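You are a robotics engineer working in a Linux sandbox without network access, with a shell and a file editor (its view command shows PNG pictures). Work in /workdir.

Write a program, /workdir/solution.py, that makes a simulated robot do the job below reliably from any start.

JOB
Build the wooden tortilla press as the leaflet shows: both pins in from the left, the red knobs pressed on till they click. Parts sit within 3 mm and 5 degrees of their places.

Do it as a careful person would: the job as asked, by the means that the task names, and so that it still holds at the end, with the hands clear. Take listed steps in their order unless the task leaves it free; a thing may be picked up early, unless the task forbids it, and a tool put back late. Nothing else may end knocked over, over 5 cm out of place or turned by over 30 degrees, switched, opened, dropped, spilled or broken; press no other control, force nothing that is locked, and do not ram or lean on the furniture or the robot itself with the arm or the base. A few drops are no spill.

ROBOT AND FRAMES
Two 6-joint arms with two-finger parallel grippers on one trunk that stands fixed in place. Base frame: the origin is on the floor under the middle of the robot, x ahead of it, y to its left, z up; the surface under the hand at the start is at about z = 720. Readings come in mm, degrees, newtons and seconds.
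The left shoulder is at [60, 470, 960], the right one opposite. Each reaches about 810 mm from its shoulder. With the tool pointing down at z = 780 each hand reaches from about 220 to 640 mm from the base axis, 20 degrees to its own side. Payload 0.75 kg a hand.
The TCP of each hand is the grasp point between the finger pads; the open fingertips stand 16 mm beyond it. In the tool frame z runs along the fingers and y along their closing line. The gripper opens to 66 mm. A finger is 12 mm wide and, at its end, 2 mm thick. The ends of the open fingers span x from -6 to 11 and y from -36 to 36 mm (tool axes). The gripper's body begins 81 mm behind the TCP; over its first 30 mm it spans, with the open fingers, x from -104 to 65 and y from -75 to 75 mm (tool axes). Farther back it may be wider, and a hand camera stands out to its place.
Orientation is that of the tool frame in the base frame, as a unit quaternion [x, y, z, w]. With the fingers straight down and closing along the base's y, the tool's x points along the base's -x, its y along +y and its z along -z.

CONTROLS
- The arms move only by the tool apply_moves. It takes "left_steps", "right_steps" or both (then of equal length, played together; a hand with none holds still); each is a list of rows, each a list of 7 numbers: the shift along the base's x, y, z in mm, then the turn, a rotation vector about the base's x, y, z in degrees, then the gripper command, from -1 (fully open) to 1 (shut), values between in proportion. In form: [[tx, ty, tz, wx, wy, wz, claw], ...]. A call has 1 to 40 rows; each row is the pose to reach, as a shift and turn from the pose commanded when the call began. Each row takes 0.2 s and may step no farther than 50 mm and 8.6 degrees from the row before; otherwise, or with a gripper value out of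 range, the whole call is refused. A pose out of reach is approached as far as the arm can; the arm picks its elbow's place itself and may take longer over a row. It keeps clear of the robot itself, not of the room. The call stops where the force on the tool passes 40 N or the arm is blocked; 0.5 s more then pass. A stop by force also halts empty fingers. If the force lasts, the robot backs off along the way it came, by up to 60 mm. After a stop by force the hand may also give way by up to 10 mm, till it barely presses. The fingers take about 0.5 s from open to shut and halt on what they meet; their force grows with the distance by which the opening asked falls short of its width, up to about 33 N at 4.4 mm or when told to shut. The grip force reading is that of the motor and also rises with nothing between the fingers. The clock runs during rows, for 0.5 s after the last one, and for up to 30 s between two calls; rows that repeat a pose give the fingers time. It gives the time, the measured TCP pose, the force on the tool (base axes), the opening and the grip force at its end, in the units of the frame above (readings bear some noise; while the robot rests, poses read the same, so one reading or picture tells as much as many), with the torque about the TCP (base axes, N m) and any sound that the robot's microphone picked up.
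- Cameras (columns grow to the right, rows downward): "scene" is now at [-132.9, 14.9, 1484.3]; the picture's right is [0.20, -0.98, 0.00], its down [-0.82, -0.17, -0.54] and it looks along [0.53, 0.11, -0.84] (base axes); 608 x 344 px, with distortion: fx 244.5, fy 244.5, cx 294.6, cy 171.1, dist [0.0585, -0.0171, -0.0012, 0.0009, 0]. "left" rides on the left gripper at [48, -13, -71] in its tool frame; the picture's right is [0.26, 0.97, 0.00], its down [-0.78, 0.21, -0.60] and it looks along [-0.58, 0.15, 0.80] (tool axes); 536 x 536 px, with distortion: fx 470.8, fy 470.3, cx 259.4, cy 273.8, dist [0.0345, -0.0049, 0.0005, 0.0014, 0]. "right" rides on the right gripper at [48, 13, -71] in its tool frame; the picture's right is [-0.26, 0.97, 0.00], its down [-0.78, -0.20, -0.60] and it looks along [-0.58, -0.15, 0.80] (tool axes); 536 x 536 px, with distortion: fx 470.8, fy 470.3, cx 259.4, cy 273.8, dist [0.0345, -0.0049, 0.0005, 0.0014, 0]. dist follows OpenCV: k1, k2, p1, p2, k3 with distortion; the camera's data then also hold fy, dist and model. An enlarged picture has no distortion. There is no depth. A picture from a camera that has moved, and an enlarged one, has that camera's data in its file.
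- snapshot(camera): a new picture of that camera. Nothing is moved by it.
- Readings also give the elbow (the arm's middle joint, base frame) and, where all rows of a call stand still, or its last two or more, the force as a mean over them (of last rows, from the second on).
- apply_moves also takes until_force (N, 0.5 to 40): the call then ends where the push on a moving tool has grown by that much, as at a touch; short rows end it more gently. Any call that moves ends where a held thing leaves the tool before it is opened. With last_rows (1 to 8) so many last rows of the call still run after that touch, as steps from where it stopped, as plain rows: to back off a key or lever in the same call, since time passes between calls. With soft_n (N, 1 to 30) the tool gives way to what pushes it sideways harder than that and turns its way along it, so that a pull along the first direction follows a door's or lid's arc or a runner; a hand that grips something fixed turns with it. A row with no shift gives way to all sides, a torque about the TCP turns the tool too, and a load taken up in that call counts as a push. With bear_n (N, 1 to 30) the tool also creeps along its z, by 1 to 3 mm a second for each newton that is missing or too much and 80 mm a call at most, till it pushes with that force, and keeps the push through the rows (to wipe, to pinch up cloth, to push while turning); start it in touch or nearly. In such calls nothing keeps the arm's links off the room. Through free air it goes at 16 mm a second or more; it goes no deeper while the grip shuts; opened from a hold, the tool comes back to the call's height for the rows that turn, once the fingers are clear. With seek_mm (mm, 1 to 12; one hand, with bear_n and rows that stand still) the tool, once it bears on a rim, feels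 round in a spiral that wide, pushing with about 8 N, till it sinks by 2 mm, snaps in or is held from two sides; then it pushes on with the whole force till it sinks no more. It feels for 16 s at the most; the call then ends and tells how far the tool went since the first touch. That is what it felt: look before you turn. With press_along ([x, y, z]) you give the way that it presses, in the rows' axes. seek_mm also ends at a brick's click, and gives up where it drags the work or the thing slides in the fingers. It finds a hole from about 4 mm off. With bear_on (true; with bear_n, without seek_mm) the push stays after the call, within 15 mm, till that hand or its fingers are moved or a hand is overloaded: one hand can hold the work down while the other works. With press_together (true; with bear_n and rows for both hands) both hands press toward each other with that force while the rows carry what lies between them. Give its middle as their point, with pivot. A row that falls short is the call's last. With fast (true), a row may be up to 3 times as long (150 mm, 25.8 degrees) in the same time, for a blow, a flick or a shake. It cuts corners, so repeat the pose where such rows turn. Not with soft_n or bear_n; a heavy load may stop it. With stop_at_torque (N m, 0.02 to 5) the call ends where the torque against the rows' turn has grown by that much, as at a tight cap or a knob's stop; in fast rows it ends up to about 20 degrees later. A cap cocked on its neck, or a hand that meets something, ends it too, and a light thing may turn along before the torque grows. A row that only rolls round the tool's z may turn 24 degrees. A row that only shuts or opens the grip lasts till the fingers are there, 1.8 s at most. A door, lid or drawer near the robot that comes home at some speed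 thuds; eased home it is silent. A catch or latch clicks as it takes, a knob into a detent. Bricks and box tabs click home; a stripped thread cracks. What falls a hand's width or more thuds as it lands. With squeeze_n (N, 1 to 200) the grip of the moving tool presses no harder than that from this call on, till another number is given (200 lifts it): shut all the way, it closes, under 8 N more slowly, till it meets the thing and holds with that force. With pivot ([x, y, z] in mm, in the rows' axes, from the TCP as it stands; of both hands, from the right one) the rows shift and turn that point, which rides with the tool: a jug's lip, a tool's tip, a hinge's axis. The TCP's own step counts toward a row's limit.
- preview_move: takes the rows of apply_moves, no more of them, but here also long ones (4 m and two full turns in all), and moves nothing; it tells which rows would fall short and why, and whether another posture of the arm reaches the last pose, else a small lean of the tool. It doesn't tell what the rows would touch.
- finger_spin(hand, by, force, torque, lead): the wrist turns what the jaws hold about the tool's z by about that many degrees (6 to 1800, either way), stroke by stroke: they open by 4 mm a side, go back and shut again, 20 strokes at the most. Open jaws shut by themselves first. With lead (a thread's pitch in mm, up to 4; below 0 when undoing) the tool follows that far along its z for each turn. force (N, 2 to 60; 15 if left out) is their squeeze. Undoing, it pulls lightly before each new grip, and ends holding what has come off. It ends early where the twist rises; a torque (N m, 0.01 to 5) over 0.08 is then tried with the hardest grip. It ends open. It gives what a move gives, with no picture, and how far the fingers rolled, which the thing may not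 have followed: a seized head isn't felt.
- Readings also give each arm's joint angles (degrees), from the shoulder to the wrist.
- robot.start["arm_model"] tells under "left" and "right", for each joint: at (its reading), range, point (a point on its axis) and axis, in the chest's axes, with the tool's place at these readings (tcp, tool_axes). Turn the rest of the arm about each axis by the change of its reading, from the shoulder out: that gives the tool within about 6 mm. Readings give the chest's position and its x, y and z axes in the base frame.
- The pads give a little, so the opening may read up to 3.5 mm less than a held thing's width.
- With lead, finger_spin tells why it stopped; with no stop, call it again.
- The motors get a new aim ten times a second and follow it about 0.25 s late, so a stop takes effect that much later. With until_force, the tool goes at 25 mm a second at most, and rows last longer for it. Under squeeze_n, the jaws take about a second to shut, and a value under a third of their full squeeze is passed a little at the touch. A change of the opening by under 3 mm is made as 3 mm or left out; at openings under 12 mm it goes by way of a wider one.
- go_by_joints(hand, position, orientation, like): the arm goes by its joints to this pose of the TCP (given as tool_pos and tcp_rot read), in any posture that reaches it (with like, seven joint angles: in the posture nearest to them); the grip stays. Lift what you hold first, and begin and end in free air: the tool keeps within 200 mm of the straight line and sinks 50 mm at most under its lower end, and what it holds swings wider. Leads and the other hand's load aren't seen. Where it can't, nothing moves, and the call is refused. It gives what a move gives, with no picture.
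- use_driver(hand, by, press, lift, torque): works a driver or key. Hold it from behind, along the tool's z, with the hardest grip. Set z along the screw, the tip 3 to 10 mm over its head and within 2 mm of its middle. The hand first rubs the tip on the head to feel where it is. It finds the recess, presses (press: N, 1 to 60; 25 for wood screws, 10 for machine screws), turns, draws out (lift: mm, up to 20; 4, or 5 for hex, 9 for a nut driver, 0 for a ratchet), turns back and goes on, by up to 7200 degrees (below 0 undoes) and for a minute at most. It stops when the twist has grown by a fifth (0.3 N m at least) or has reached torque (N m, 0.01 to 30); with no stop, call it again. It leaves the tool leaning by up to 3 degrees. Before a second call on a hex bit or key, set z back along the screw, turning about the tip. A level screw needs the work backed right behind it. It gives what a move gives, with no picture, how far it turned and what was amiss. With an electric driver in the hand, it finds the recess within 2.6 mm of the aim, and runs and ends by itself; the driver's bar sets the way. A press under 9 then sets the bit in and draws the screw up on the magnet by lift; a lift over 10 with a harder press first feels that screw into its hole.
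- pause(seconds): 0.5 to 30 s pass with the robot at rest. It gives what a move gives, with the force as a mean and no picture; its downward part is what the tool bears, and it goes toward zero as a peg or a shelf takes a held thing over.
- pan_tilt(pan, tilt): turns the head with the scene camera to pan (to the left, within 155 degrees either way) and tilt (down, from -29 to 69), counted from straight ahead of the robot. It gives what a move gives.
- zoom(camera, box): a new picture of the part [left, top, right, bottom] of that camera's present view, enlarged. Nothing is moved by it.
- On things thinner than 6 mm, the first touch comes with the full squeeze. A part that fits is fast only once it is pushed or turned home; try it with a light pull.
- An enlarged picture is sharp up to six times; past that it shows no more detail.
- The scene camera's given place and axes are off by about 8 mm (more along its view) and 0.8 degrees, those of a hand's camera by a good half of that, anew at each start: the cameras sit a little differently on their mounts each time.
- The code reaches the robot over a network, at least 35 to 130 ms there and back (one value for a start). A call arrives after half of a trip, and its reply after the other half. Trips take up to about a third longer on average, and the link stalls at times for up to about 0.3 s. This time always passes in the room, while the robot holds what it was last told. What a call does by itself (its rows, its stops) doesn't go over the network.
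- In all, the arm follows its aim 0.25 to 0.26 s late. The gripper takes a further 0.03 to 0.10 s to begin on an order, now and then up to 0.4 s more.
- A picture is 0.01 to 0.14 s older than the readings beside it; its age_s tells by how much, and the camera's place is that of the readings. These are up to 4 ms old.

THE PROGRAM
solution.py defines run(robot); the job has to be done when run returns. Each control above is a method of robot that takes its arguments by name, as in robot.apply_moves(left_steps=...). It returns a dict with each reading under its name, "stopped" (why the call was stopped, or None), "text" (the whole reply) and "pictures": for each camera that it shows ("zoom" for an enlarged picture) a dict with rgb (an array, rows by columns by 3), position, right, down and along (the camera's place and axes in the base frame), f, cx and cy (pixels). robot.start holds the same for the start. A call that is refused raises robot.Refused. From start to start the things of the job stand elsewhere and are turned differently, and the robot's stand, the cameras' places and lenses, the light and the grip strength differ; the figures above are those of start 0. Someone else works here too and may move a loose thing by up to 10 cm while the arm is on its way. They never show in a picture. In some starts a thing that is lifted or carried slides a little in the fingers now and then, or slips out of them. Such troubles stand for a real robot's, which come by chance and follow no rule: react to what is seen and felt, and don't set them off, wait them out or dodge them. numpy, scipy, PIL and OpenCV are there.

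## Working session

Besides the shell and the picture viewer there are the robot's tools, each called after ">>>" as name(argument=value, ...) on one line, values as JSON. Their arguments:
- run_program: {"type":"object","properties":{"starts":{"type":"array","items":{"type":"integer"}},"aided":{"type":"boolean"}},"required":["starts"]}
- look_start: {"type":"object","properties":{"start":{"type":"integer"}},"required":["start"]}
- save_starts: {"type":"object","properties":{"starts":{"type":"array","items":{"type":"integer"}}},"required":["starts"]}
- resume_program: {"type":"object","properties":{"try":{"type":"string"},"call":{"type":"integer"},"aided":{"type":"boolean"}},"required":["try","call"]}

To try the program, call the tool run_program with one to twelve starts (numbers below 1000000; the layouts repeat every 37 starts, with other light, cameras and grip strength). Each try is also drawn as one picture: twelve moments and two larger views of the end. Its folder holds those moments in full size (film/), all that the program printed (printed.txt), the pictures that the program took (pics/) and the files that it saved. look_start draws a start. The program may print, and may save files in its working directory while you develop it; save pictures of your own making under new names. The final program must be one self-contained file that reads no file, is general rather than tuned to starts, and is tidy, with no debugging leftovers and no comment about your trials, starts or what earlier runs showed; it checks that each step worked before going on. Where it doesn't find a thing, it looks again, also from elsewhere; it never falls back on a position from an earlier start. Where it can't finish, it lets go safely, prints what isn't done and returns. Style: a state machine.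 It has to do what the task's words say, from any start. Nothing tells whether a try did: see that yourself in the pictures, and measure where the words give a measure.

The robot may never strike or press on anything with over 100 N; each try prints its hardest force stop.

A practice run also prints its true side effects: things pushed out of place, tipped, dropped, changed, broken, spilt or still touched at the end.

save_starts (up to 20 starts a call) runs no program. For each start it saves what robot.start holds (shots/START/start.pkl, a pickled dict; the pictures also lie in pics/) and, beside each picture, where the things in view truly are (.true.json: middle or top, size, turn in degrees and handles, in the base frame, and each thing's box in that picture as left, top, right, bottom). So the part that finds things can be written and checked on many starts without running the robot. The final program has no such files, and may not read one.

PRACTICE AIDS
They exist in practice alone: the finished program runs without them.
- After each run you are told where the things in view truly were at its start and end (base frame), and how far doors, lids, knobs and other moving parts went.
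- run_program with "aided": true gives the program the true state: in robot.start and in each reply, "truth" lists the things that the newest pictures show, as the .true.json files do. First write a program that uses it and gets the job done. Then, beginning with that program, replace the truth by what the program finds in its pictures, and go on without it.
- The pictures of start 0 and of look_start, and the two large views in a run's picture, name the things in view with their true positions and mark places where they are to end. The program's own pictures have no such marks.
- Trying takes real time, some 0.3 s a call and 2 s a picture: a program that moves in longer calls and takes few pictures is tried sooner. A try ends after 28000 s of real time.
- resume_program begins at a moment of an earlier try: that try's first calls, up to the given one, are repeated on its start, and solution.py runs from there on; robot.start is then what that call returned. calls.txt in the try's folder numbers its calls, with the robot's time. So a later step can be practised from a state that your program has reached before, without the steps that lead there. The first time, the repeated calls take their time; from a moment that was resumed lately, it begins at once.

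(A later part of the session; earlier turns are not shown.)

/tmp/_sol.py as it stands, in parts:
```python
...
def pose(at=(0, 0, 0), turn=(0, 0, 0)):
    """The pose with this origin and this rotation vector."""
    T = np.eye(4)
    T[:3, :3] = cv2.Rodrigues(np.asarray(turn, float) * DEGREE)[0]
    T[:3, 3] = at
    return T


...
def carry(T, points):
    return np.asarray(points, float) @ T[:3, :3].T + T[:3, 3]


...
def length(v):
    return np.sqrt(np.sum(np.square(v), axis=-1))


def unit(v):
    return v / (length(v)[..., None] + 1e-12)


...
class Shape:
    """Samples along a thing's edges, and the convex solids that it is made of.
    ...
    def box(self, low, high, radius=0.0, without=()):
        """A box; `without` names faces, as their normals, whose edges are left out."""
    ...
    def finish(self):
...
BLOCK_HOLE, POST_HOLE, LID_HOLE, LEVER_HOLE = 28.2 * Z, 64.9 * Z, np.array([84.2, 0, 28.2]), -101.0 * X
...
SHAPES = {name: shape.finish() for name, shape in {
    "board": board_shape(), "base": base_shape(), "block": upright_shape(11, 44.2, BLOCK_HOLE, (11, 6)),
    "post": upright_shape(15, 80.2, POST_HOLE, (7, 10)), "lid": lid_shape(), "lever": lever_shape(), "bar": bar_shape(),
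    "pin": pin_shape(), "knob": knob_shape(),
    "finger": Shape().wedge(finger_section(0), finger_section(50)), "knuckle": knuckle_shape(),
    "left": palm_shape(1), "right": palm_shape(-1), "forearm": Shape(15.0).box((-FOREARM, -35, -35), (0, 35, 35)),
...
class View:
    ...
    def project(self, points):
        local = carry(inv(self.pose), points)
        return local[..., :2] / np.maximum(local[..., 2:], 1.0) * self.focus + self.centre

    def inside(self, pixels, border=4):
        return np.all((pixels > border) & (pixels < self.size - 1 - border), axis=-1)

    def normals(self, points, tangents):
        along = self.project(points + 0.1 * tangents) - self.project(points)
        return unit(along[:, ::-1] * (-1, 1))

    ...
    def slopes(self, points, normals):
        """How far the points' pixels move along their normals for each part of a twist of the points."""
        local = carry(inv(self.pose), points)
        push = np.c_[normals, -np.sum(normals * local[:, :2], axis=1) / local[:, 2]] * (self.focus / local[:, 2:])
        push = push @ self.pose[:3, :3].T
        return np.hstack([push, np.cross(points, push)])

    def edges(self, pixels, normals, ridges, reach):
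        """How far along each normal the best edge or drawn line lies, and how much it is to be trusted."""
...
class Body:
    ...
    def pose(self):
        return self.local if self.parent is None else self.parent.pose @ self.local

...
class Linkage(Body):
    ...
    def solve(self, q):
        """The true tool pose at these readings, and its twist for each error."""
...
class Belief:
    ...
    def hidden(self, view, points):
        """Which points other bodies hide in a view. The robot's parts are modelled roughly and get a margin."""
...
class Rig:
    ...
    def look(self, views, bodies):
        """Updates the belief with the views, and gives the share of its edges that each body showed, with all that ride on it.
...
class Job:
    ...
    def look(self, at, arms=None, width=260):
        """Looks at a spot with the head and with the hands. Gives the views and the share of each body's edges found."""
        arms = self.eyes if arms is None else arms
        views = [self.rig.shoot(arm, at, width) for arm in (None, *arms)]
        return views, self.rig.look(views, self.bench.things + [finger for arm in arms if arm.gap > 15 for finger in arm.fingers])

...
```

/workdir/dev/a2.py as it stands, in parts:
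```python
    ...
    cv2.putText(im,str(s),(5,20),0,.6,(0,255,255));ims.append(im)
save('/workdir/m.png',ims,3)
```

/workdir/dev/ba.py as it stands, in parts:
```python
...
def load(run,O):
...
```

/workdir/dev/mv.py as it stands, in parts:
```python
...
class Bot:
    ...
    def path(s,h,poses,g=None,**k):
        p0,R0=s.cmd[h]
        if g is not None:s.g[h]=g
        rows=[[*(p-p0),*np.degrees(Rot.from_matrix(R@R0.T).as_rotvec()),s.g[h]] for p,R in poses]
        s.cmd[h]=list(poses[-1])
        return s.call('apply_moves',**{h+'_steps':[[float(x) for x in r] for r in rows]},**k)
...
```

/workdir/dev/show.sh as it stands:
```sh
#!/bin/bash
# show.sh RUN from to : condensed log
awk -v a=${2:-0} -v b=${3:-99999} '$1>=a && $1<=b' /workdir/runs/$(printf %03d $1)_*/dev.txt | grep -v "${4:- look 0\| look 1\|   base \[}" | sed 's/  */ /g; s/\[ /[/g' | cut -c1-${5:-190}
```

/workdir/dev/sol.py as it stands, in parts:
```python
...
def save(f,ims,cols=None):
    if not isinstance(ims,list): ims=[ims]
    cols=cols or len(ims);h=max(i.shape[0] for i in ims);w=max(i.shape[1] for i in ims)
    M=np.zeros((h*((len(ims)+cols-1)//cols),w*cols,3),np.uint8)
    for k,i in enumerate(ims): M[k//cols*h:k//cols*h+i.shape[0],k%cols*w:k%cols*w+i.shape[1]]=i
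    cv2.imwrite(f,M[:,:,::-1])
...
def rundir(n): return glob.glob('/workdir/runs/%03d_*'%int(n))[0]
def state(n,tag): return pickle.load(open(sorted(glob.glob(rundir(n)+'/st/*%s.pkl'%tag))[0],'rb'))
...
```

```bash
cd /workdir; dev/show.sh 21 0 9999 " xlook 0" 200
```

```text
 520 0 ===== mate lever pin 1 cpu 0
 522 0 look 0522_001 board 0.91 base 0.91 lid 0.96 lever 0.92 knob 0.90 knob 0.62 block 0.96 block 0.99 pin 0.85 pin 0.79 finger 0.83 finger 0.97 | l 0.2/0.2 r 0.0/0.0 cpu 0.3
 522 0 base [-209.8 -3.5 28.4] [-0.3 -5.1 1.7] ends [[-326.8, -7.3, -10.2], [-87.9, -0.0, 11.3]]
 522 0 watch True nose [354.4 178.4 -68.9] ang 3.6 sd [0.5 0.4 0.7 0.4 0.7 0.3] F [-1.4 1.3 -9.7] gap 20.7
 523 727 travel r [280.1 -93.3 775. ] miss 5.0 1.0 q [41. 30. 121. 82. 40. 1.]
 526 727 look 0526_002 board 0.95 base 0.95 lid 0.88 lever 0.94 bar 1.00 post 0.98 post 0.97 pin 0.76 finger 0.83 finger 0.97 | l 0.3/0.1 r 2.2/0.4 cpu 0.5
 526 727 base [-209.7 -3.7 28.4] [-0.3 -5.1 1.7] ends [[-326.6, -7.4, -10.2], [-87.7, -0.2, 11.3]]
 532 736 settle r 5 calls miss [-0.6 -0.6 0.1] ang 1.0 F [4.1 4.8 -9.2]
 535 736 look 0535_003 board 0.94 base 0.93 lid 0.87 lever 0.89 bar 1.00 post 0.96 post 0.96 pin 0.80 finger 0.81 finger 0.99 | l 0.2/0.1 r 0.7/0.1 cpu 0.4
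 535 736 base [-209.6 -3.7 28.4] [-0.2 -5.1 1.7] ends [[-326.6, -7.4, -10.2], [-87.7, -0.1, 11.3]]
 537 739 press 2 calls r miss [-1.1 0.2 -0.4] F [1.7 0.8 5.5]
 538 744 travel l [268.6 175. 808.5] miss 4.9 1.0 q [56. 13. 122. -4. 38. -28.]
 539 746 settle l 1 calls miss [0.4 -0.1 0.7] ang 0.4 F [-3. 2.8 3.2]
 541 746 look 0541_004 board 0.95 base 0.95 lid 0.95 lever 0.96 knob 0.90 bar 0.99 post 0.94 post 0.93 block 0.87 block 1.00 pin 0.89 pin 0.87 finger 0.79 finger 0.98 | l 1.0/0.4 r 0.1/0.1 cpu 0.4
 541 746 base [-209.6 -3.6 28.5] [-0.2 -5.2 1.7] ends [[-326.6, -7.3, -10.2], [-87.6, 0.0, 11.4]]
 541 746 watch True nose [-0.2 126. -0.2] ang 0.4 sd [0.3 0.4 0.6 0.3 0.7 0.2] F [-3. 2.8 3.2] gap 20.7
 543 749 settle l 2 calls miss [-0.4 0.2 -0.5] ang 0.3 F [-5.3 11.3 2.4]
 545 749 look 0545_005 board 0.93 base 0.93 lid 0.87 lever 0.92 knob 0.89 bar 0.94 post 0.97 post 0.94 block 0.94 block 1.00 pin 0.90 pin 0.90 finger 0.76 finger 0.97 | l 0.2/0.1 r 0.0/0.0 cpu 0.5
 545 749 base [-209.6 -3.5 28.5] [-0.2 -5.2 1.7] ends [[-326.6, -7.2, -10.2], [-87.7, 0.1, 11.5]]
 545 749 watch True nose [0.2 102.8 0.6] ang 0.2 sd [0.3 0.4 0.5 0.3 0.7 0.2] F [-5.3 11.3 2.4] gap 20.7
 545 749 settle l 0 calls miss [-0.1 0.2 -0.6] ang 0.2 F [-5.3 11.3 2.4]
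 546 751 press 1 calls l miss [-0.9 1.5 -1.4] F [-7.3 11.8 1.5]
 547 752 press 1 calls l miss [-0.3 1.3 -0.9] F [-6.3 11.8 2.1]
 548 753 press 1 calls l miss [0.3 1.6 -0.6] F [-6. 13.1 -0.1]
 550 753 look 0550_006 board 0.81 base 0.81 lid 0.91 lever 0.82 knob 0.93 bar 0.74 post 0.61 post 0.68 block 0.90 block 0.96 pin 0.91 pin 0.86 finger 0.76 finger 0.94 | l 0.4/0.1 r 0.0/0.0 cpu 0.4
 550 753 base [-209.7 -3.9 28.6] [0.1 -5.2 2.1] ends [[-326.6, -8.2, -10.1], [-87.7, 0.7, 11.6]]
 550 753 watch True nose [-0.9 82.2 1. ] ang 1.1 sd [0.3 0.4 0.6 0.4 0.7 0.2] F [-6. 13.1 -0.1] gap 20.7
 551 755 press 1 calls l miss [0.1 1.6 -0.2] F [-6.3 13.1 0.9]
 554 759 press 3 calls l miss [-2.2 -0.9 -1.1] F [-7.4 22.8 7.7]
 556 762 press 2 calls l miss [-3.6 -3.3 -0.6] F [-9.1 30. 7.7]
 558 762 look 0558_007 board 0.69 base 0.68 lid 0.87 lever 0.29 knob 0.87 bar 0.49 post 0.50 post 0.42 block 0.87 block 1.00 pin 0.79 pin 0.81 finger 0.78 finger 0.98 | l 0.3/0.1 r 0.0/0.0 cpu 0.5
 558 762 look 0558_008 board 0.68 base 0.67 lid 0.82 lever 0.31 knob 0.89 bar 0.27 post 0.51 post 0.50 block 0.82 block 1.00 pin 0.76 pin 0.81 | l 2.7/0.5 r 0.2/0.1 cpu 0.3
 558 762 look 0558_009 board 0.65 base 0.64 lid 0.63 lever 0.52 knob 0.72 bar 0.40 post 0.97 post 0.58 block 0.95 block 0.56 pin 0.76 pin 0.62 | l 2.4/0.3 r 0.2/0.0 cpu 0.4
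 558 762 look 0558_010 board 0.64 base 0.63 lid 0.54 lever 0.65 knob 0.77 bar 0.41 post 0.97 post 0.49 block 0.76 block 0.62 pin 0.76 pin 0.59 | l 1.6/0.2 r 0.1/0.0 cpu 1.0
 558 762 look 0558_011 board 0.50 base 0.49 lid 0.31 lever 0.62 knob 0.28 bar 0.64 post 0.80 post 0.49 block 0.32 block 0.34 pin 0.70 pin 0.30 | l 1.5/0.5 r 0.1/0.0 cpu 0.4
 558 762 look 0558_012 board 0.53 base 0.52 lid 0.46 lever 0.69 knob 0.35 bar 0.63 post 0.76 post 0.46 block 0.31 block 0.40 pin 0.71 pin 0.36 | l 1.2/0.4 r 0.1/0.0 cpu 0.4
 558 762 look 0558_013 board 0.47 base 0.46 lid 0.43 lever 0.54 post 0.60 post 0.30 pin 0.63 | l 0.7/0.1 r 0.1/0.0 cpu 0.2
 558 762 look 0558_014 board 0.40 base 0.38 lid 0.34 lever 0.50 post 0.42 post 0.33 pin 0.63 | l 0.7/0.1 r 0.0/0.0 cpu 0.2
 558 762 base [-210.5 -5.6 28.6] [0.6 -5.1 2.8] ends [[-327.4, -11.1, -10.1], [-88.7, 0.7, 11.5]]
 558 762 watch True nose [1. 66. -0.9] ang 2.2 sd [0.4 0.3 0.7 0.4 0.8 0.2] F [-9.1 30. 7.7] gap 20.5
 562 772 press 3 calls l miss [-0.3 -0.5 -0.8] F [-6. 18.3 5.8]
 564 772 look 0564_015 board 0.79 base 0.79 lid 0.79 lever 0.94 knob 0.89 bar 0.90 post 0.73 post 0.50 block 0.95 block 1.00 pin 0.80 pin 0.79 finger 0.76 finger 0.92 | l 0.7/0.3 r 0.0/0.0 cpu 0.5
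 564 772 base [-210.8 -6. 28.7] [0.6 -5.2 2.9] ends [[-327.6, -11.7, -10.1], [-88.9, 0.3, 11.7]]
 564 772 watch True nose [1. 59.5 -2.5] ang 1.8 sd [0.4 0.3 0.8 0.4 0.8 0.2] F [-6. 18.3 5.8] gap 20.2
 566 776 press 2 calls l miss [-1.4 2.4 -8.4] F [5.3 -6.7 -2.6]
 568 779 press 2 calls l miss [-3.4 -3.5 -1.8] F [-10.9 30. 10.3]
 570 779 look 0570_016 board 0.70 base 0.69 lid 0.80 lever 0.59 knob 0.83 bar 0.47 post 0.68 post 0.35 block 0.71 block 0.97 pin 0.68 pin 0.75 finger 0.69 finger 0.93 | l 1.2/0.2 r 0.0/0.0 cpu 0.5
 570 779 look 0570_017 board 0.71 base 0.70 lid 0.75 lever 0.75 knob 0.84 bar 0.44 post 0.68 post 0.33 block 0.69 block 1.00 pin 0.70 pin 0.75 | l 0.9/0.2 r 0.0/0.0 cpu 0.4
 570 779 look 0570_018 board 0.76 base 0.75 lid 0.76 lever 0.88 knob 0.82 bar 0.76 post 0.73 post 0.52 block 0.72 block 0.97 pin 0.70 pin 0.78 | l 1.1/0.3 r 0.0/0.0 cpu 0.4
 570 779 look 0570_019 board 0.74 base 0.73 lid 0.81 lever 0.71 knob 0.85 bar 0.59 post 0.78 post 0.39 block 0.71 block 1.00 pin 0.69 pin 0.77 | l 1.2/0.2 r 0.0/0.0 cpu 1.1
 570 779 look 0570_020 board 0.46 base 0.44 lid 0.48 lever 0.43 knob 0.36 bar 0.63 post 0.59 post 0.41 block 0.32 block 0.36 pin 0.68 pin 0.39 | l 2.4/1.1 r 0.2/0.0 cpu 0.4
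 570 779 look 0570_021 board 0.32 base 0.31 lid 0.29 lever 0.40 knob 0.29 bar 0.19 post 0.32 post 0.30 block 0.35 block 0.44 pin 0.54 pin 0.29 | l 0.3/0.1 r 0.0/0.0 cpu 0.7
 570 779 look 0570_022 board 0.51 base 0.49 lid 0.47 lever 0.47 knob 0.42 bar 0.37 post 0.54 post 0.43 block 0.43 block 0.78 pin 0.73 pin 0.49 | l 1.8/0.3 r 0.1/0.0 cpu 0.4
 570 779 look 0570_023 board 0.50 base 0.53 lid 0.57 lever 0.47 post 0.46 post 0.50 pin 0.65 | l 0.3/0.0 r 0.0/0.0 cpu 0.2
 570 779 base [-211. -6.2 28.9] [2.1 -4.7 3.4] ends [[-328.1, -12.0, -9.1], [-89.3, 1.9, 11.1]]
 570 779 watch True nose [1.3 50.8 -3.5] ang 2.7 sd [0.4 0.3 0.8 0.4 0.8 0.3] F [-10.9 30. 10.3] gap 20.2
 574 790 press 3 calls l miss [-2.4 -2.2 0.6] F [-7.2 24.4 5.4]
 576 790 look 0576_024 board 0.68 base 0.68 lid 0.70 lever 0.37 knob 0.86 bar 0.76 post 0.50 post 0.66 block 0.72 block 1.00 pin 0.73 pin 0.77 finger 0.70 finger 0.97 | l 0.6/0.1 r 0.0/0.0 cpu 0.5
 576 790 look 0576_025 board 0.68 base 0.68 lid 0.71 lever 0.36 knob 0.86 bar 0.75 post 0.49 post 0.65 block 0.75 block 1.00 pin 0.74 pin 0.77 | l 0.7/0.1 r 0.0/0.0 cpu 0.3
 576 790 look 0576_026 board 0.68 base 0.68 lid 0.64 lever 0.43 knob 0.84 bar 0.68 post 0.52 post 0.68 block 0.72 block 0.98 pin 0.73 pin 0.74 | l 0.5/0.1 r 0.0/0.0 cpu 0.4
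 576 790 look 0576_027 board 0.66 base 0.66 lid 0.54 lever 0.39 knob 0.88 bar 0.71 post 0.50 post 0.71 block 0.71 block 0.98 pin 0.70 pin 0.80 | l 0.6/0.3 r 0.0/0.0 cpu 1.1
 576 790 look 0576_028 board 0.45 base 0.43 lid 0.31 lever 0.57 knob 0.14 bar 0.62 post 0.49 post 0.24 block 0.79 block 0.72 pin 0.76 pin 0.15 | l 1.7/0.3 r 0.1/0.0 cpu 0.8
 576 790 look 0576_029 board 0.47 base 0.57 lid 0.59 post 0.73 post 0.18 pin 0.64 | l 0.0/0.0 r 0.0/0.0 cpu 0.4
 576 790 look 0576_030 board 0.41 base 0.44 lid 0.40 post 0.63 post 0.27 pin 0.64 | l 0.0/0.0 r 0.0/0.0 cpu 0.2
 576 790 look 0576_031 board 0.41 base 0.44 lid 0.17 lever 0.54 post 0.33 post 0.13 pin 0.64 | l 0.0/0.0 r 0.0/0.0 cpu 0.5
 576 790 base [-210.8 -6.4 29. ] [2.1 -4.6 3.3] ends [[-328.0, -12.0, -8.7], [-89.1, 1.3, 10.9]]
 576 790 watch True nose [1.3 46.8 -3.6] ang 1.7 sd [0.4 0.3 0.8 0.4 0.8 0.3] F [-7.2 24.4 5.4] gap 20.2
 578 799 press 2 calls l miss [-1.6 -3.4 2.2] F [-11.3 30.2 6.4]
 580 799 look 0580_032 board 0.70 base 0.70 lid 0.74 lever 0.83 knob 0.88 bar 0.53 post 0.38 post 0.62 block 0.96 block 0.91 pin 0.77 pin 0.75 finger 0.70 finger 0.96 | l 0.3/0.1 r 0.0/0.0 cpu 0.4
 580 799 look 0580_033 board 0.69 base 0.69 lid 0.71 lever 0.82 knob 0.88 bar 0.33 post 0.41 post 0.62 block 0.96 block 0.89 pin 0.77 pin 0.74 | l 0.2/0.1 r 0.0/0.0 cpu 0.3
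 580 799 look 0580_034 board 0.69 base 0.69 lid 0.72 lever 0.81 knob 0.87 bar 0.52 post 0.38 post 0.58 block 0.95 block 0.91 pin 0.75 pin 0.75 | l 0.1/0.1 r 0.0/0.0 cpu 0.3
 580 799 look 0580_035 board 0.70 base 0.70 lid 0.62 lever 0.83 knob 0.82 bar 0.60 post 0.46 post 0.59 block 0.93 block 1.00 pin 0.76 pin 0.77 | l 0.1/0.2 r 0.0/0.0 cpu 0.9
 580 799 look 0580_036 board 0.38 base 0.38 lid 0.34 post 0.58 post 0.56 pin 0.66 | l 0.1/0.0 r 0.0/0.0 cpu 0.1
 580 799 look 0580_037 board 0.41 base 0.45 lid 0.48 post 0.81 post 0.34 pin 0.65 | l 0.1/0.0 r 0.0/0.0 cpu 0.1
 580 799 look 0580_038 board 0.40 base 0.44 lid 0.42 post 0.65 post 0.34 pin 0.63 | l 0.1/0.0 r 0.0/0.0 cpu 0.1
 580 799 look 0580_039 board 0.50 base 0.58 lid 0.61 lever 0.85 post 0.78 post 0.41 pin 0.65 | l 0.1/0.0 r 0.0/0.0 cpu 0.2
 580 799 base [-210.5 -6.7 28.4] [3.1 -4.8 3.7] ends [[-327.5, -12.5, -9.6], [-88.9, 2.3, 10.7]]
 580 799 watch True nose [0.8 45.1 -2.9] ang 1.7 sd [0.4 0.3 0.8 0.4 0.9 0.3] F [-11.3 30.2 6.4] gap 20.2
 583 806 press 2 calls l miss [-0.8 0.6 -2.3] F [-0.1 4.4 -13.1]
 584 808 press 1 calls l miss [0.7 1.2 -0.7] F [-5.4 13.6 4.2]
 585 809 press 1 calls l miss [0.1 2.5 -0.9] F [-7.3 13.4 2.2]
 586 810 press 1 calls l miss [-0.1 1.7 -0.9] F [-6.6 16.2 1.8]
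 588 810 look 0588_040 board 0.63 base 0.63 lid 0.64 lever 0.39 knob 0.60 post 0.33 post 0.79 block 0.58 block 0.90 pin 0.77 pin 0.63 finger 0.77 finger 0.99 | l 1.1/0.3 r 0.0/0.0 cpu 0.4
 588 810 look 0588_041 board 0.62 base 0.62 lid 0.63 lever 0.36 knob 0.65 post 0.33 post 0.73 block 0.66 block 1.00 pin 0.78 pin 0.69 | l 1.1/0.2 r 0.1/0.0 cpu 0.3
 588 810 look 0588_042 board 0.67 base 0.67 lid 0.74 lever 0.31 knob 0.60 post 0.37 post 0.78 block 0.66 block 1.00 pin 0.76 pin 0.67 | l 1.3/0.2 r 0.0/0.0 cpu 0.4
 588 810 look 0588_043 board 0.62 base 0.61 lid 0.71 lever 0.31 knob 0.66 post 0.32 post 0.56 block 0.52 block 0.79 pin 0.69 pin 0.64 | l 2.2/0.1 r 0.1/0.0 cpu 1.0
 588 810 look 0588_044 board 0.49 base 0.46 lid 0.34 post 0.66 post 0.24 pin 0.54 | l 0.3/0.1 r 0.0/0.0 cpu 0.3
 588 810 look 0588_045 board 0.44 base 0.44 lid 0.29 post 0.51 post 0.86 pin 0.54 | l 0.3/0.1 r 0.0/0.0 cpu 0.2
 588 810 look 0588_046 board 0.53 base 0.55 lid 0.23 post 0.71 post 0.97 pin 0.54 | l 0.3/0.1 r 0.0/0.0 cpu 0.3
 588 810 look 0588_047 board 0.48 base 0.50 lid 0.28 post 0.66 post 0.41 pin 0.54 | l 0.3/0.1 r 0.0/0.0 cpu 0.2
 588 810 base [-210.5 -6.7 28.4] [1.1 -4.5 2.7] ends [[-327.9, -11.7, -8.9], [-88.9, -0.6, 9.9]]
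 588 810 watch True nose [1.2 14.4 -1.6] ang 2.8 sd [0.5 0.3 1. 0.5 0.9 0.3] F [-6.6 16.2 1.8] gap 20.2
 589 817 press 1 calls l miss [0.3 -0. 1.2] F [-1.2 2. 5.7]
 590 818 press 1 calls l miss [0.5 0.5 -0.7] F [-8.8 18.5 2.7]
 592 818 look 0592_048 board 0.77 base 0.78 lid 0.77 lever 0.58 knob 0.85 post 0.57 post 0.86 block 0.87 block 1.00 pin 0.83 pin 0.85 finger 0.73 finger 0.97 | l 0.7/0.1 r 0.0/0.0 cpu 0.5
 592 818 base [-210.7 -6.5 28.7] [0.9 -5. 2.6] ends [[-327.7, -11.3, -9.5], [-88.8, -0.7, 11.2]]
 592 818 watch True nose [0.2 -0.5 -0.9] ang 0.9 sd [0.6 0.4 1.1 0.6 0.9 0.3] F [-8.8 18.5 2.7] gap 20.2
 593 820 grip l 36 -> 36.3
 596 822 look 0596_049 board 0.66 base 0.65 lid 0.81 lever 0.33 bar 0.37 post 0.39 post 0.83 pin 0.59 finger 0.83 finger 0.87 | l 0.5/0.3 r 0.0/0.0 cpu 0.5
 596 822 look 0596_050 board 0.66 base 0.66 lid 0.81 lever 0.36 bar 0.38 post 0.40 post 0.79 pin 0.63 | l 0.6/0.3 r 0.0/0.0 cpu 0.3
 596 822 look 0596_051 board 0.68 base 0.68 lid 0.81 lever 0.37 bar 0.35 post 0.38 post 0.95 pin 0.55 | l 0.5/0.2 r 0.0/0.0 cpu 0.4
 596 822 look 0596_052 board 0.69 base 0.68 lid 0.81 lever 0.38 bar 0.32 post 0.36 post 0.96 pin 0.68 | l 0.6/0.2 r 0.0/0.0 cpu 1.5
 596 822 look 0596_053 board 0.58 base 0.71 | l 0.1/0.3 r 0.0/0.0 cpu 0.1
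 596 822 look 0596_054 board 0.50 base 0.36 | l 0.1/0.3 r 0.0/0.0 cpu 0.1
 596 822 look 0596_055 board 0.54 base 0.48 | l 0.1/0.3 r 0.0/0.0 cpu 0.1
 596 822 look 0596_056 board 0.55 base 0.47 lid 0.11 | l 0.1/0.3 r 0.0/0.0 cpu 0.2
 596 822 base [-15.3 22.4 32.4] [-0.1 3.2 9.6] ends [[-135.0, 2.2, 11.2], [101.2, 42.3, -2.3]]
 596 822 ! release the pin is not where it was let go
 596 822 TROUBLE the pin is not where it was let go
 597 830 ===== next_step lever pin 1 cpu 38
 597 830 placed lever [-4.1 -14.6 71. ] [7.7 4. -5.8] misfit [6. 9.7 10.5]
 597 830 ===== next_step lever 1 cpu 38
 597 830 placed pressure bar [-10.6 -3.7 43.6] [-2.5 0.3 179.4] misfit [-2.2 4.1 1.7]
 597 830 ===== next_step pressure bar 1 cpu 38
 597 830 placed hinge knob [101.6 -43.3 27.6] [-3.2 179.2 0.5] misfit [-1.4 1.9 2. ]
 597 830 ===== pick pressure bar 1 cpu 38
 597 830 ! plan no grasp suits the bar
 597 830 TROUBLE no grasp suits the bar
 597 830 ===== next_step pressure bar 2 cpu 40
 597 830 placed hinge knob [101.6 -43.3 27.6] [-3.2 179.2 0.5] misfit [-1.4 1.9 2. ]
 597 830 ===== pick pressure bar 2 cpu 40
 597 830 ! plan no grasp suits the bar
 597 830 TROUBLE no grasp suits the bar
 597 830 ===== next_step pressure bar 3 cpu 42
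 597 830 placed hinge knob [101.6 -43.3 27.6] [-3.2 179.2 0.5] misfit [-1.4 1.9 2. ]
 597 830 ===== pick pressure bar 3 cpu 42
 597 830 ! plan no grasp suits the bar
 597 830 TROUBLE no grasp suits the bar
 597 830 ===== next_step pressure bar 4 cpu 44
 597 830 placed hinge knob [101.6 -43.3 27.6] [-3.2 179.2 0.5] misfit [-1.4 1.9 2. ]
 597 830 ===== pick pressure bar 4 cpu 44
 597 830 stopped by request
```

View /workdir/runs/021_start1/film.png

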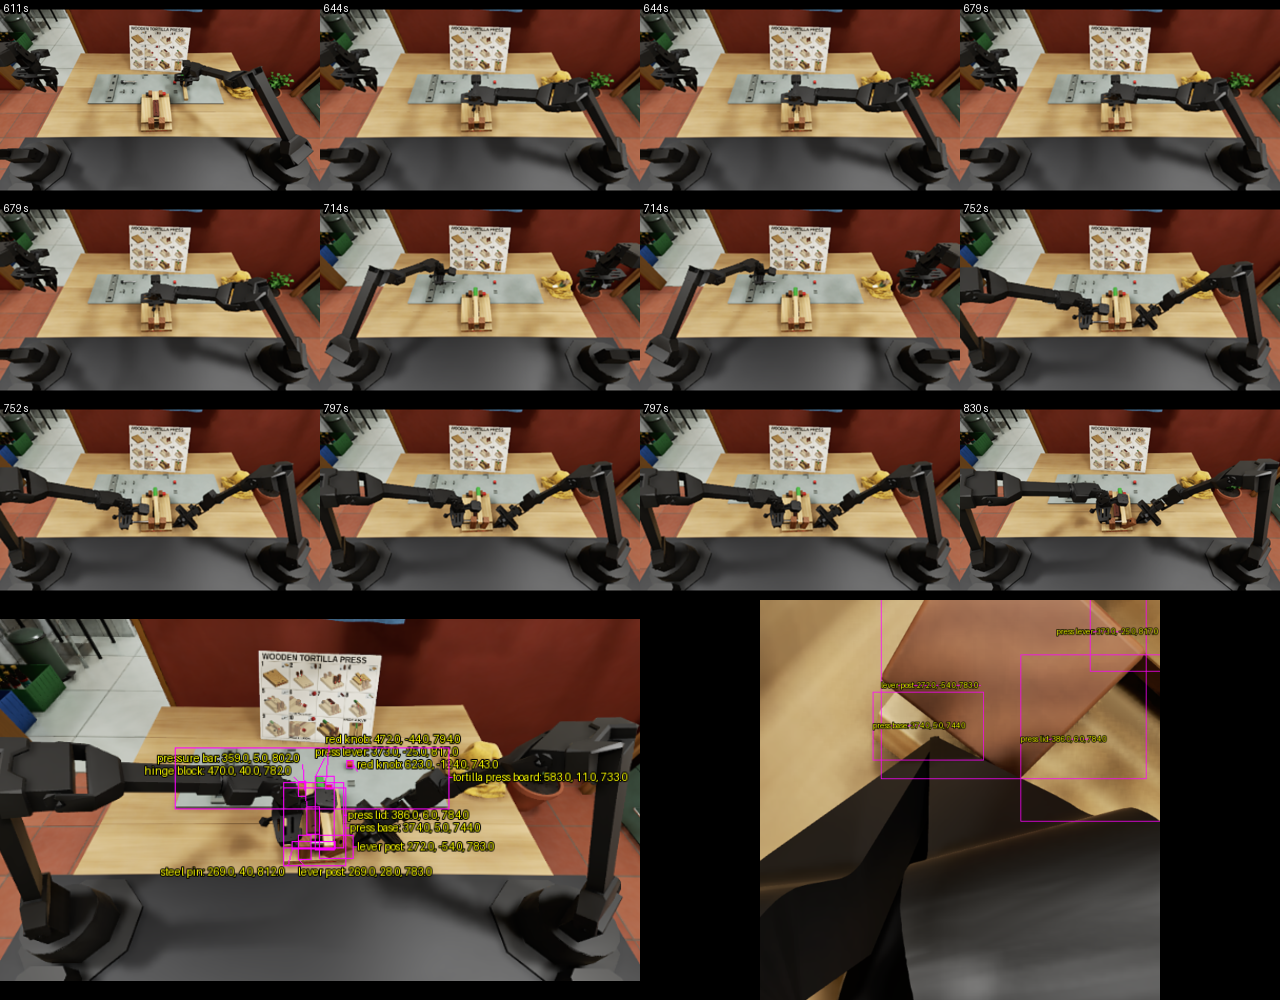

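```bash
cd /workdir; cat > dev/crops.py <<'E'
# crops.py RUN tags... : raw views of looks (scene crop enlarged, hand)
from sol import *
ims=[]
for tag in sys.argv[2:]:
    job,views,bodies,a,k,truth=state(sys.argv[1],'_%03d'%int(tag))
    s=cv2.resize(views[0].rgb[30:300,150:460],None,fx=1.5,fy=1.5,interpolation=cv2.INTER_CUBIC)
    h=cv2.resize(views[1].rgb,(405,405),interpolation=cv2.INTER_AREA) if len(views)>1 else np.zeros((405,1,3),np.uint8)
    im=np.hstack([s,h]);cv2.putText(im,tag,(5,20),0,0.7,(0,255,255),2);ims.append(im)
save('/workdir/m.png',ims,2)
E
cd dev; python3 crops.py 21 5 6 7 15 16 24 32 40
```

```text
(no output)
```

View /workdir/m.png

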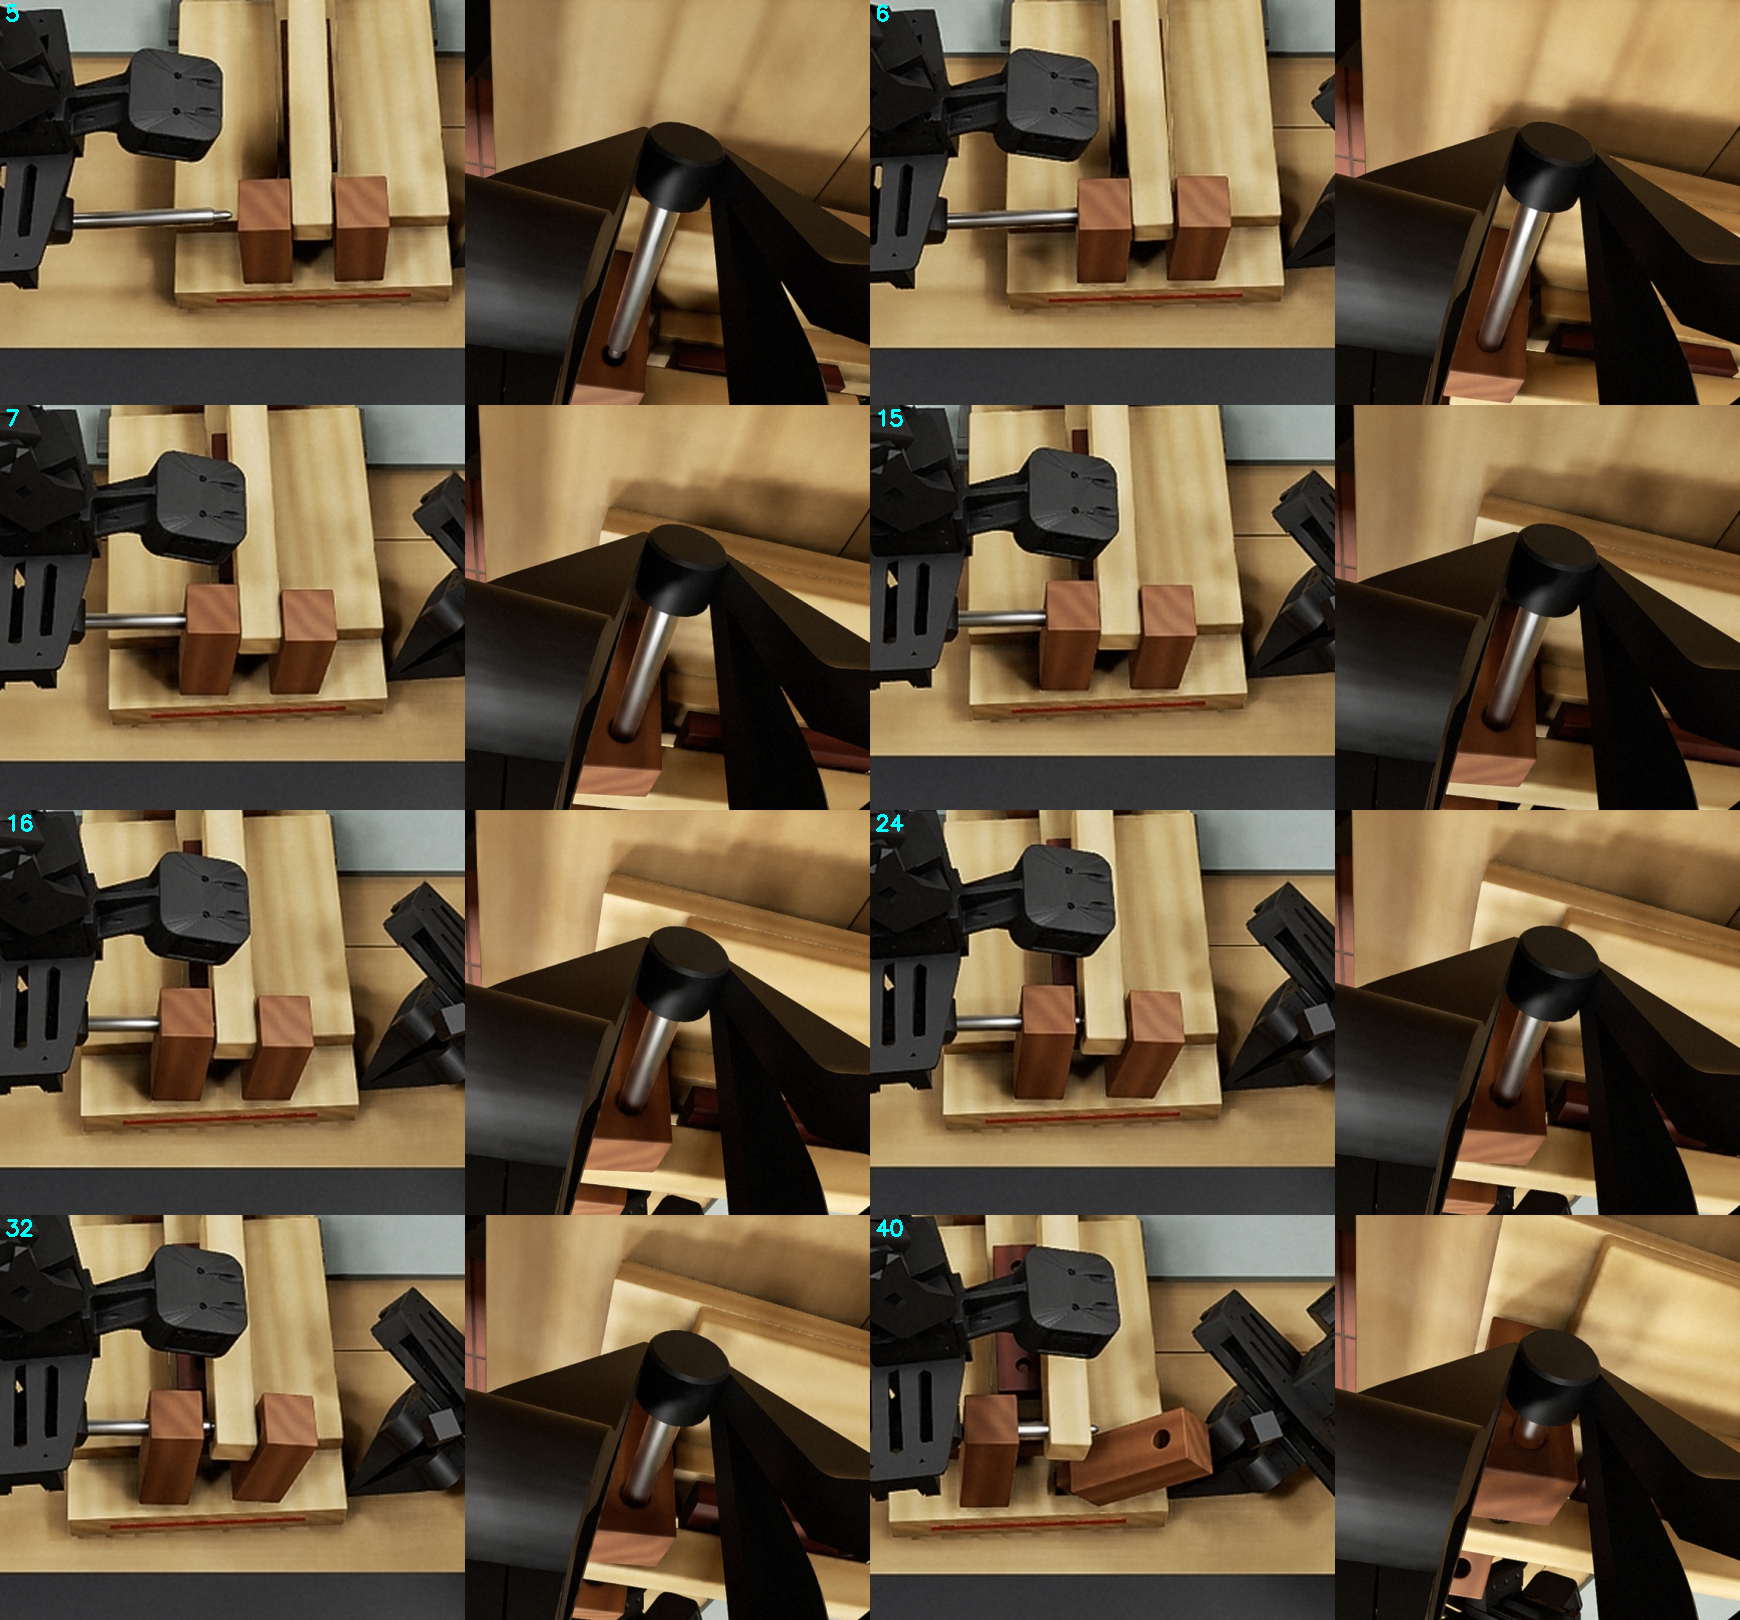

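```bash
cd /workdir; cat > dev/q1.py <<'E'
from sol import *
import itertools
res={'post':[],'block':[],'lid':[],'lever':[]}
holes={'post':(POST_HOLE,15),'block':(BLOCK_HOLE,11),'lid':(LID_HOLE,20),'lever':(LEVER_HOLE,12)}
SHAPES['post']=Shape().box((-16,-15,0),(16,15,80.2),1.2).finish()
SHAPES['block']=Shape().box((-16,-11,0),(16,11,44.2),1.2).finish()
for run in (18,19,20,21):
  for f in sorted(glob.glob(rundir(run)+'/st/look*.pkl')):
    job,views,bodies,a,k,truth=pickle.load(open(f,'rb'))
    if len(views)<2 or not any(b.kind=='finger' for b in bodies): continue
    cand=[]
    for p in job.bench.parts:
        if not p.known: continue
        if p.kind not in holes: continue
        for v in views[1:]:
            for s in (1,-1):
                c,h=holes[p.kind];P=carry(p.pose,c+s*h*Y);e=v.pose[:3,3]-P
                if length(e)<230 and unit(e)@(s*p.pose[:3,1])>0.45 and v.inside(v.project(P),30) and not job.belief.hidden(v,P[None]+s*p.pose[:3,1]*0.5)[0]: cand.append((p,v,s))
    if not cand: continue
    sh=job.rig.look(views,bodies)
    for p,v,s in cand:
        if sh.get(p,0)<0.8: continue
        c,h=holes[p.kind];par=np.array([0,0,5.6]);an=np.arange(40)*np.pi/20
        out=np.c_[np.cos(an),0*an,np.sin(an)];tan=np.c_[-np.sin(an),0*an,np.cos(an)]
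        for reach in (5,4,3,3,2):
            P=carry(p.pose,c+s*h*Y+par[0]*X+par[1]*Z+par[2]*out);px=v.project(P);n=v.normals(P,tan@p.pose[:3,:3].T)
            ok=~job.belief.hidden(v,P+s*p.pose[:3,1]*0.5)
            o,w=v.edges(px,n,np.zeros(40,bool),reach);w=w*ok/(1+o**2)
            S=v.slopes(P,n)[:,:3]@p.pose[:3,:3];J=np.c_[S[:,0],S[:,2],np.sum(S*out,1)]
            par+=np.linalg.solve(J.T@(J*w[:,None])+1e-3*np.eye(3),J.T@(w*o))
        if w.sum()>22: res[p.kind].append([*par,w.sum()]);print(run,os.path.basename(f),p.kind,par.round(1),round(w.sum()),(unit(v.pose[:3,3]-P[0])@p.pose[:3,:3]).round(1))
for k,r in res.items():
    if r: print(k,np.median(r,0),np.std(r,0),len(r))
E
cd dev; time python3 q1.py | tail -40
```

```text
18 look0068_010.pkl block [0.2 0.8 5.4] 30 [-0.2  0.7  0.7]
18 look0075_011.pkl block [0.1 0.6 5.4] 31 [-0.2  0.8  0.5]
18 look0078_012.pkl block [0.1 0.7 5.4] 29 [-0.2  0.8  0.6]
18 look0081_013.pkl block [0.1 0.7 5.4] 28 [-0.2  0.8  0.6]
18 look0086_014.pkl block [0.2 0.6 5.4] 28 [-0.2  0.8  0.6]
18 look0089_015.pkl block [0.1 0.7 5.4] 29 [-0.2  0.8  0.6]
18 look0093_016.pkl block [0.2 0.9 5.4] 30 [-0.2  0.7  0.7]
18 look0108_019.pkl block [ 0.1 -0.2  5.8] 26 [-0.2  0.9  0.3]
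18 look0114_020.pkl block [ 0.1 -0.   5.8] 28 [-0.2  0.9  0.3]
18 look0119_021.pkl block [ 0.1 -0.1  5.8] 27 [-0.2  0.9  0.3]
18 look0122_022.pkl block [0.1 0.  5.8] 27 [-0.2  0.9  0.3]
18 look0126_023.pkl block [0.  0.4 5.4] 28 [-0.2  0.9  0.4]
18 look0182_036.pkl post [ 0.3 -0.3  5.7] 27 [-0.2  0.8  0.6]
18 look0186_037.pkl post [ 0.2 -0.3  5.7] 30 [-0.1  0.6  0.8]
18 look0292_059.pkl block [0.1 0.  5.5] 22 [-0.   0.9  0.3]
18 look0430_092.pkl lever [-0.4  0.7  6.3] 23 [-0.1  0.5  0.9]
20 look0526_019.pkl post [ 0.2 -0.1  5.5] 24 [-0.1  0.9  0.4]
21 look0541_004.pkl post [ 0.2 -0.2  5.5] 25 [-0.1  0.9  0.4]
post [ 0.23 -0.21  5.61 25.95] [0.05 0.1  0.11 2.18] 4
block [ 0.12  0.6   5.44 28.11] [0.04 0.37 0.17 2.09] 13
lever [-0.35  0.73  6.26 22.68] [0. 0. 0. 0.] 1
real	0m22.481s
user	0m28.477s
sys	0m0.648s
```

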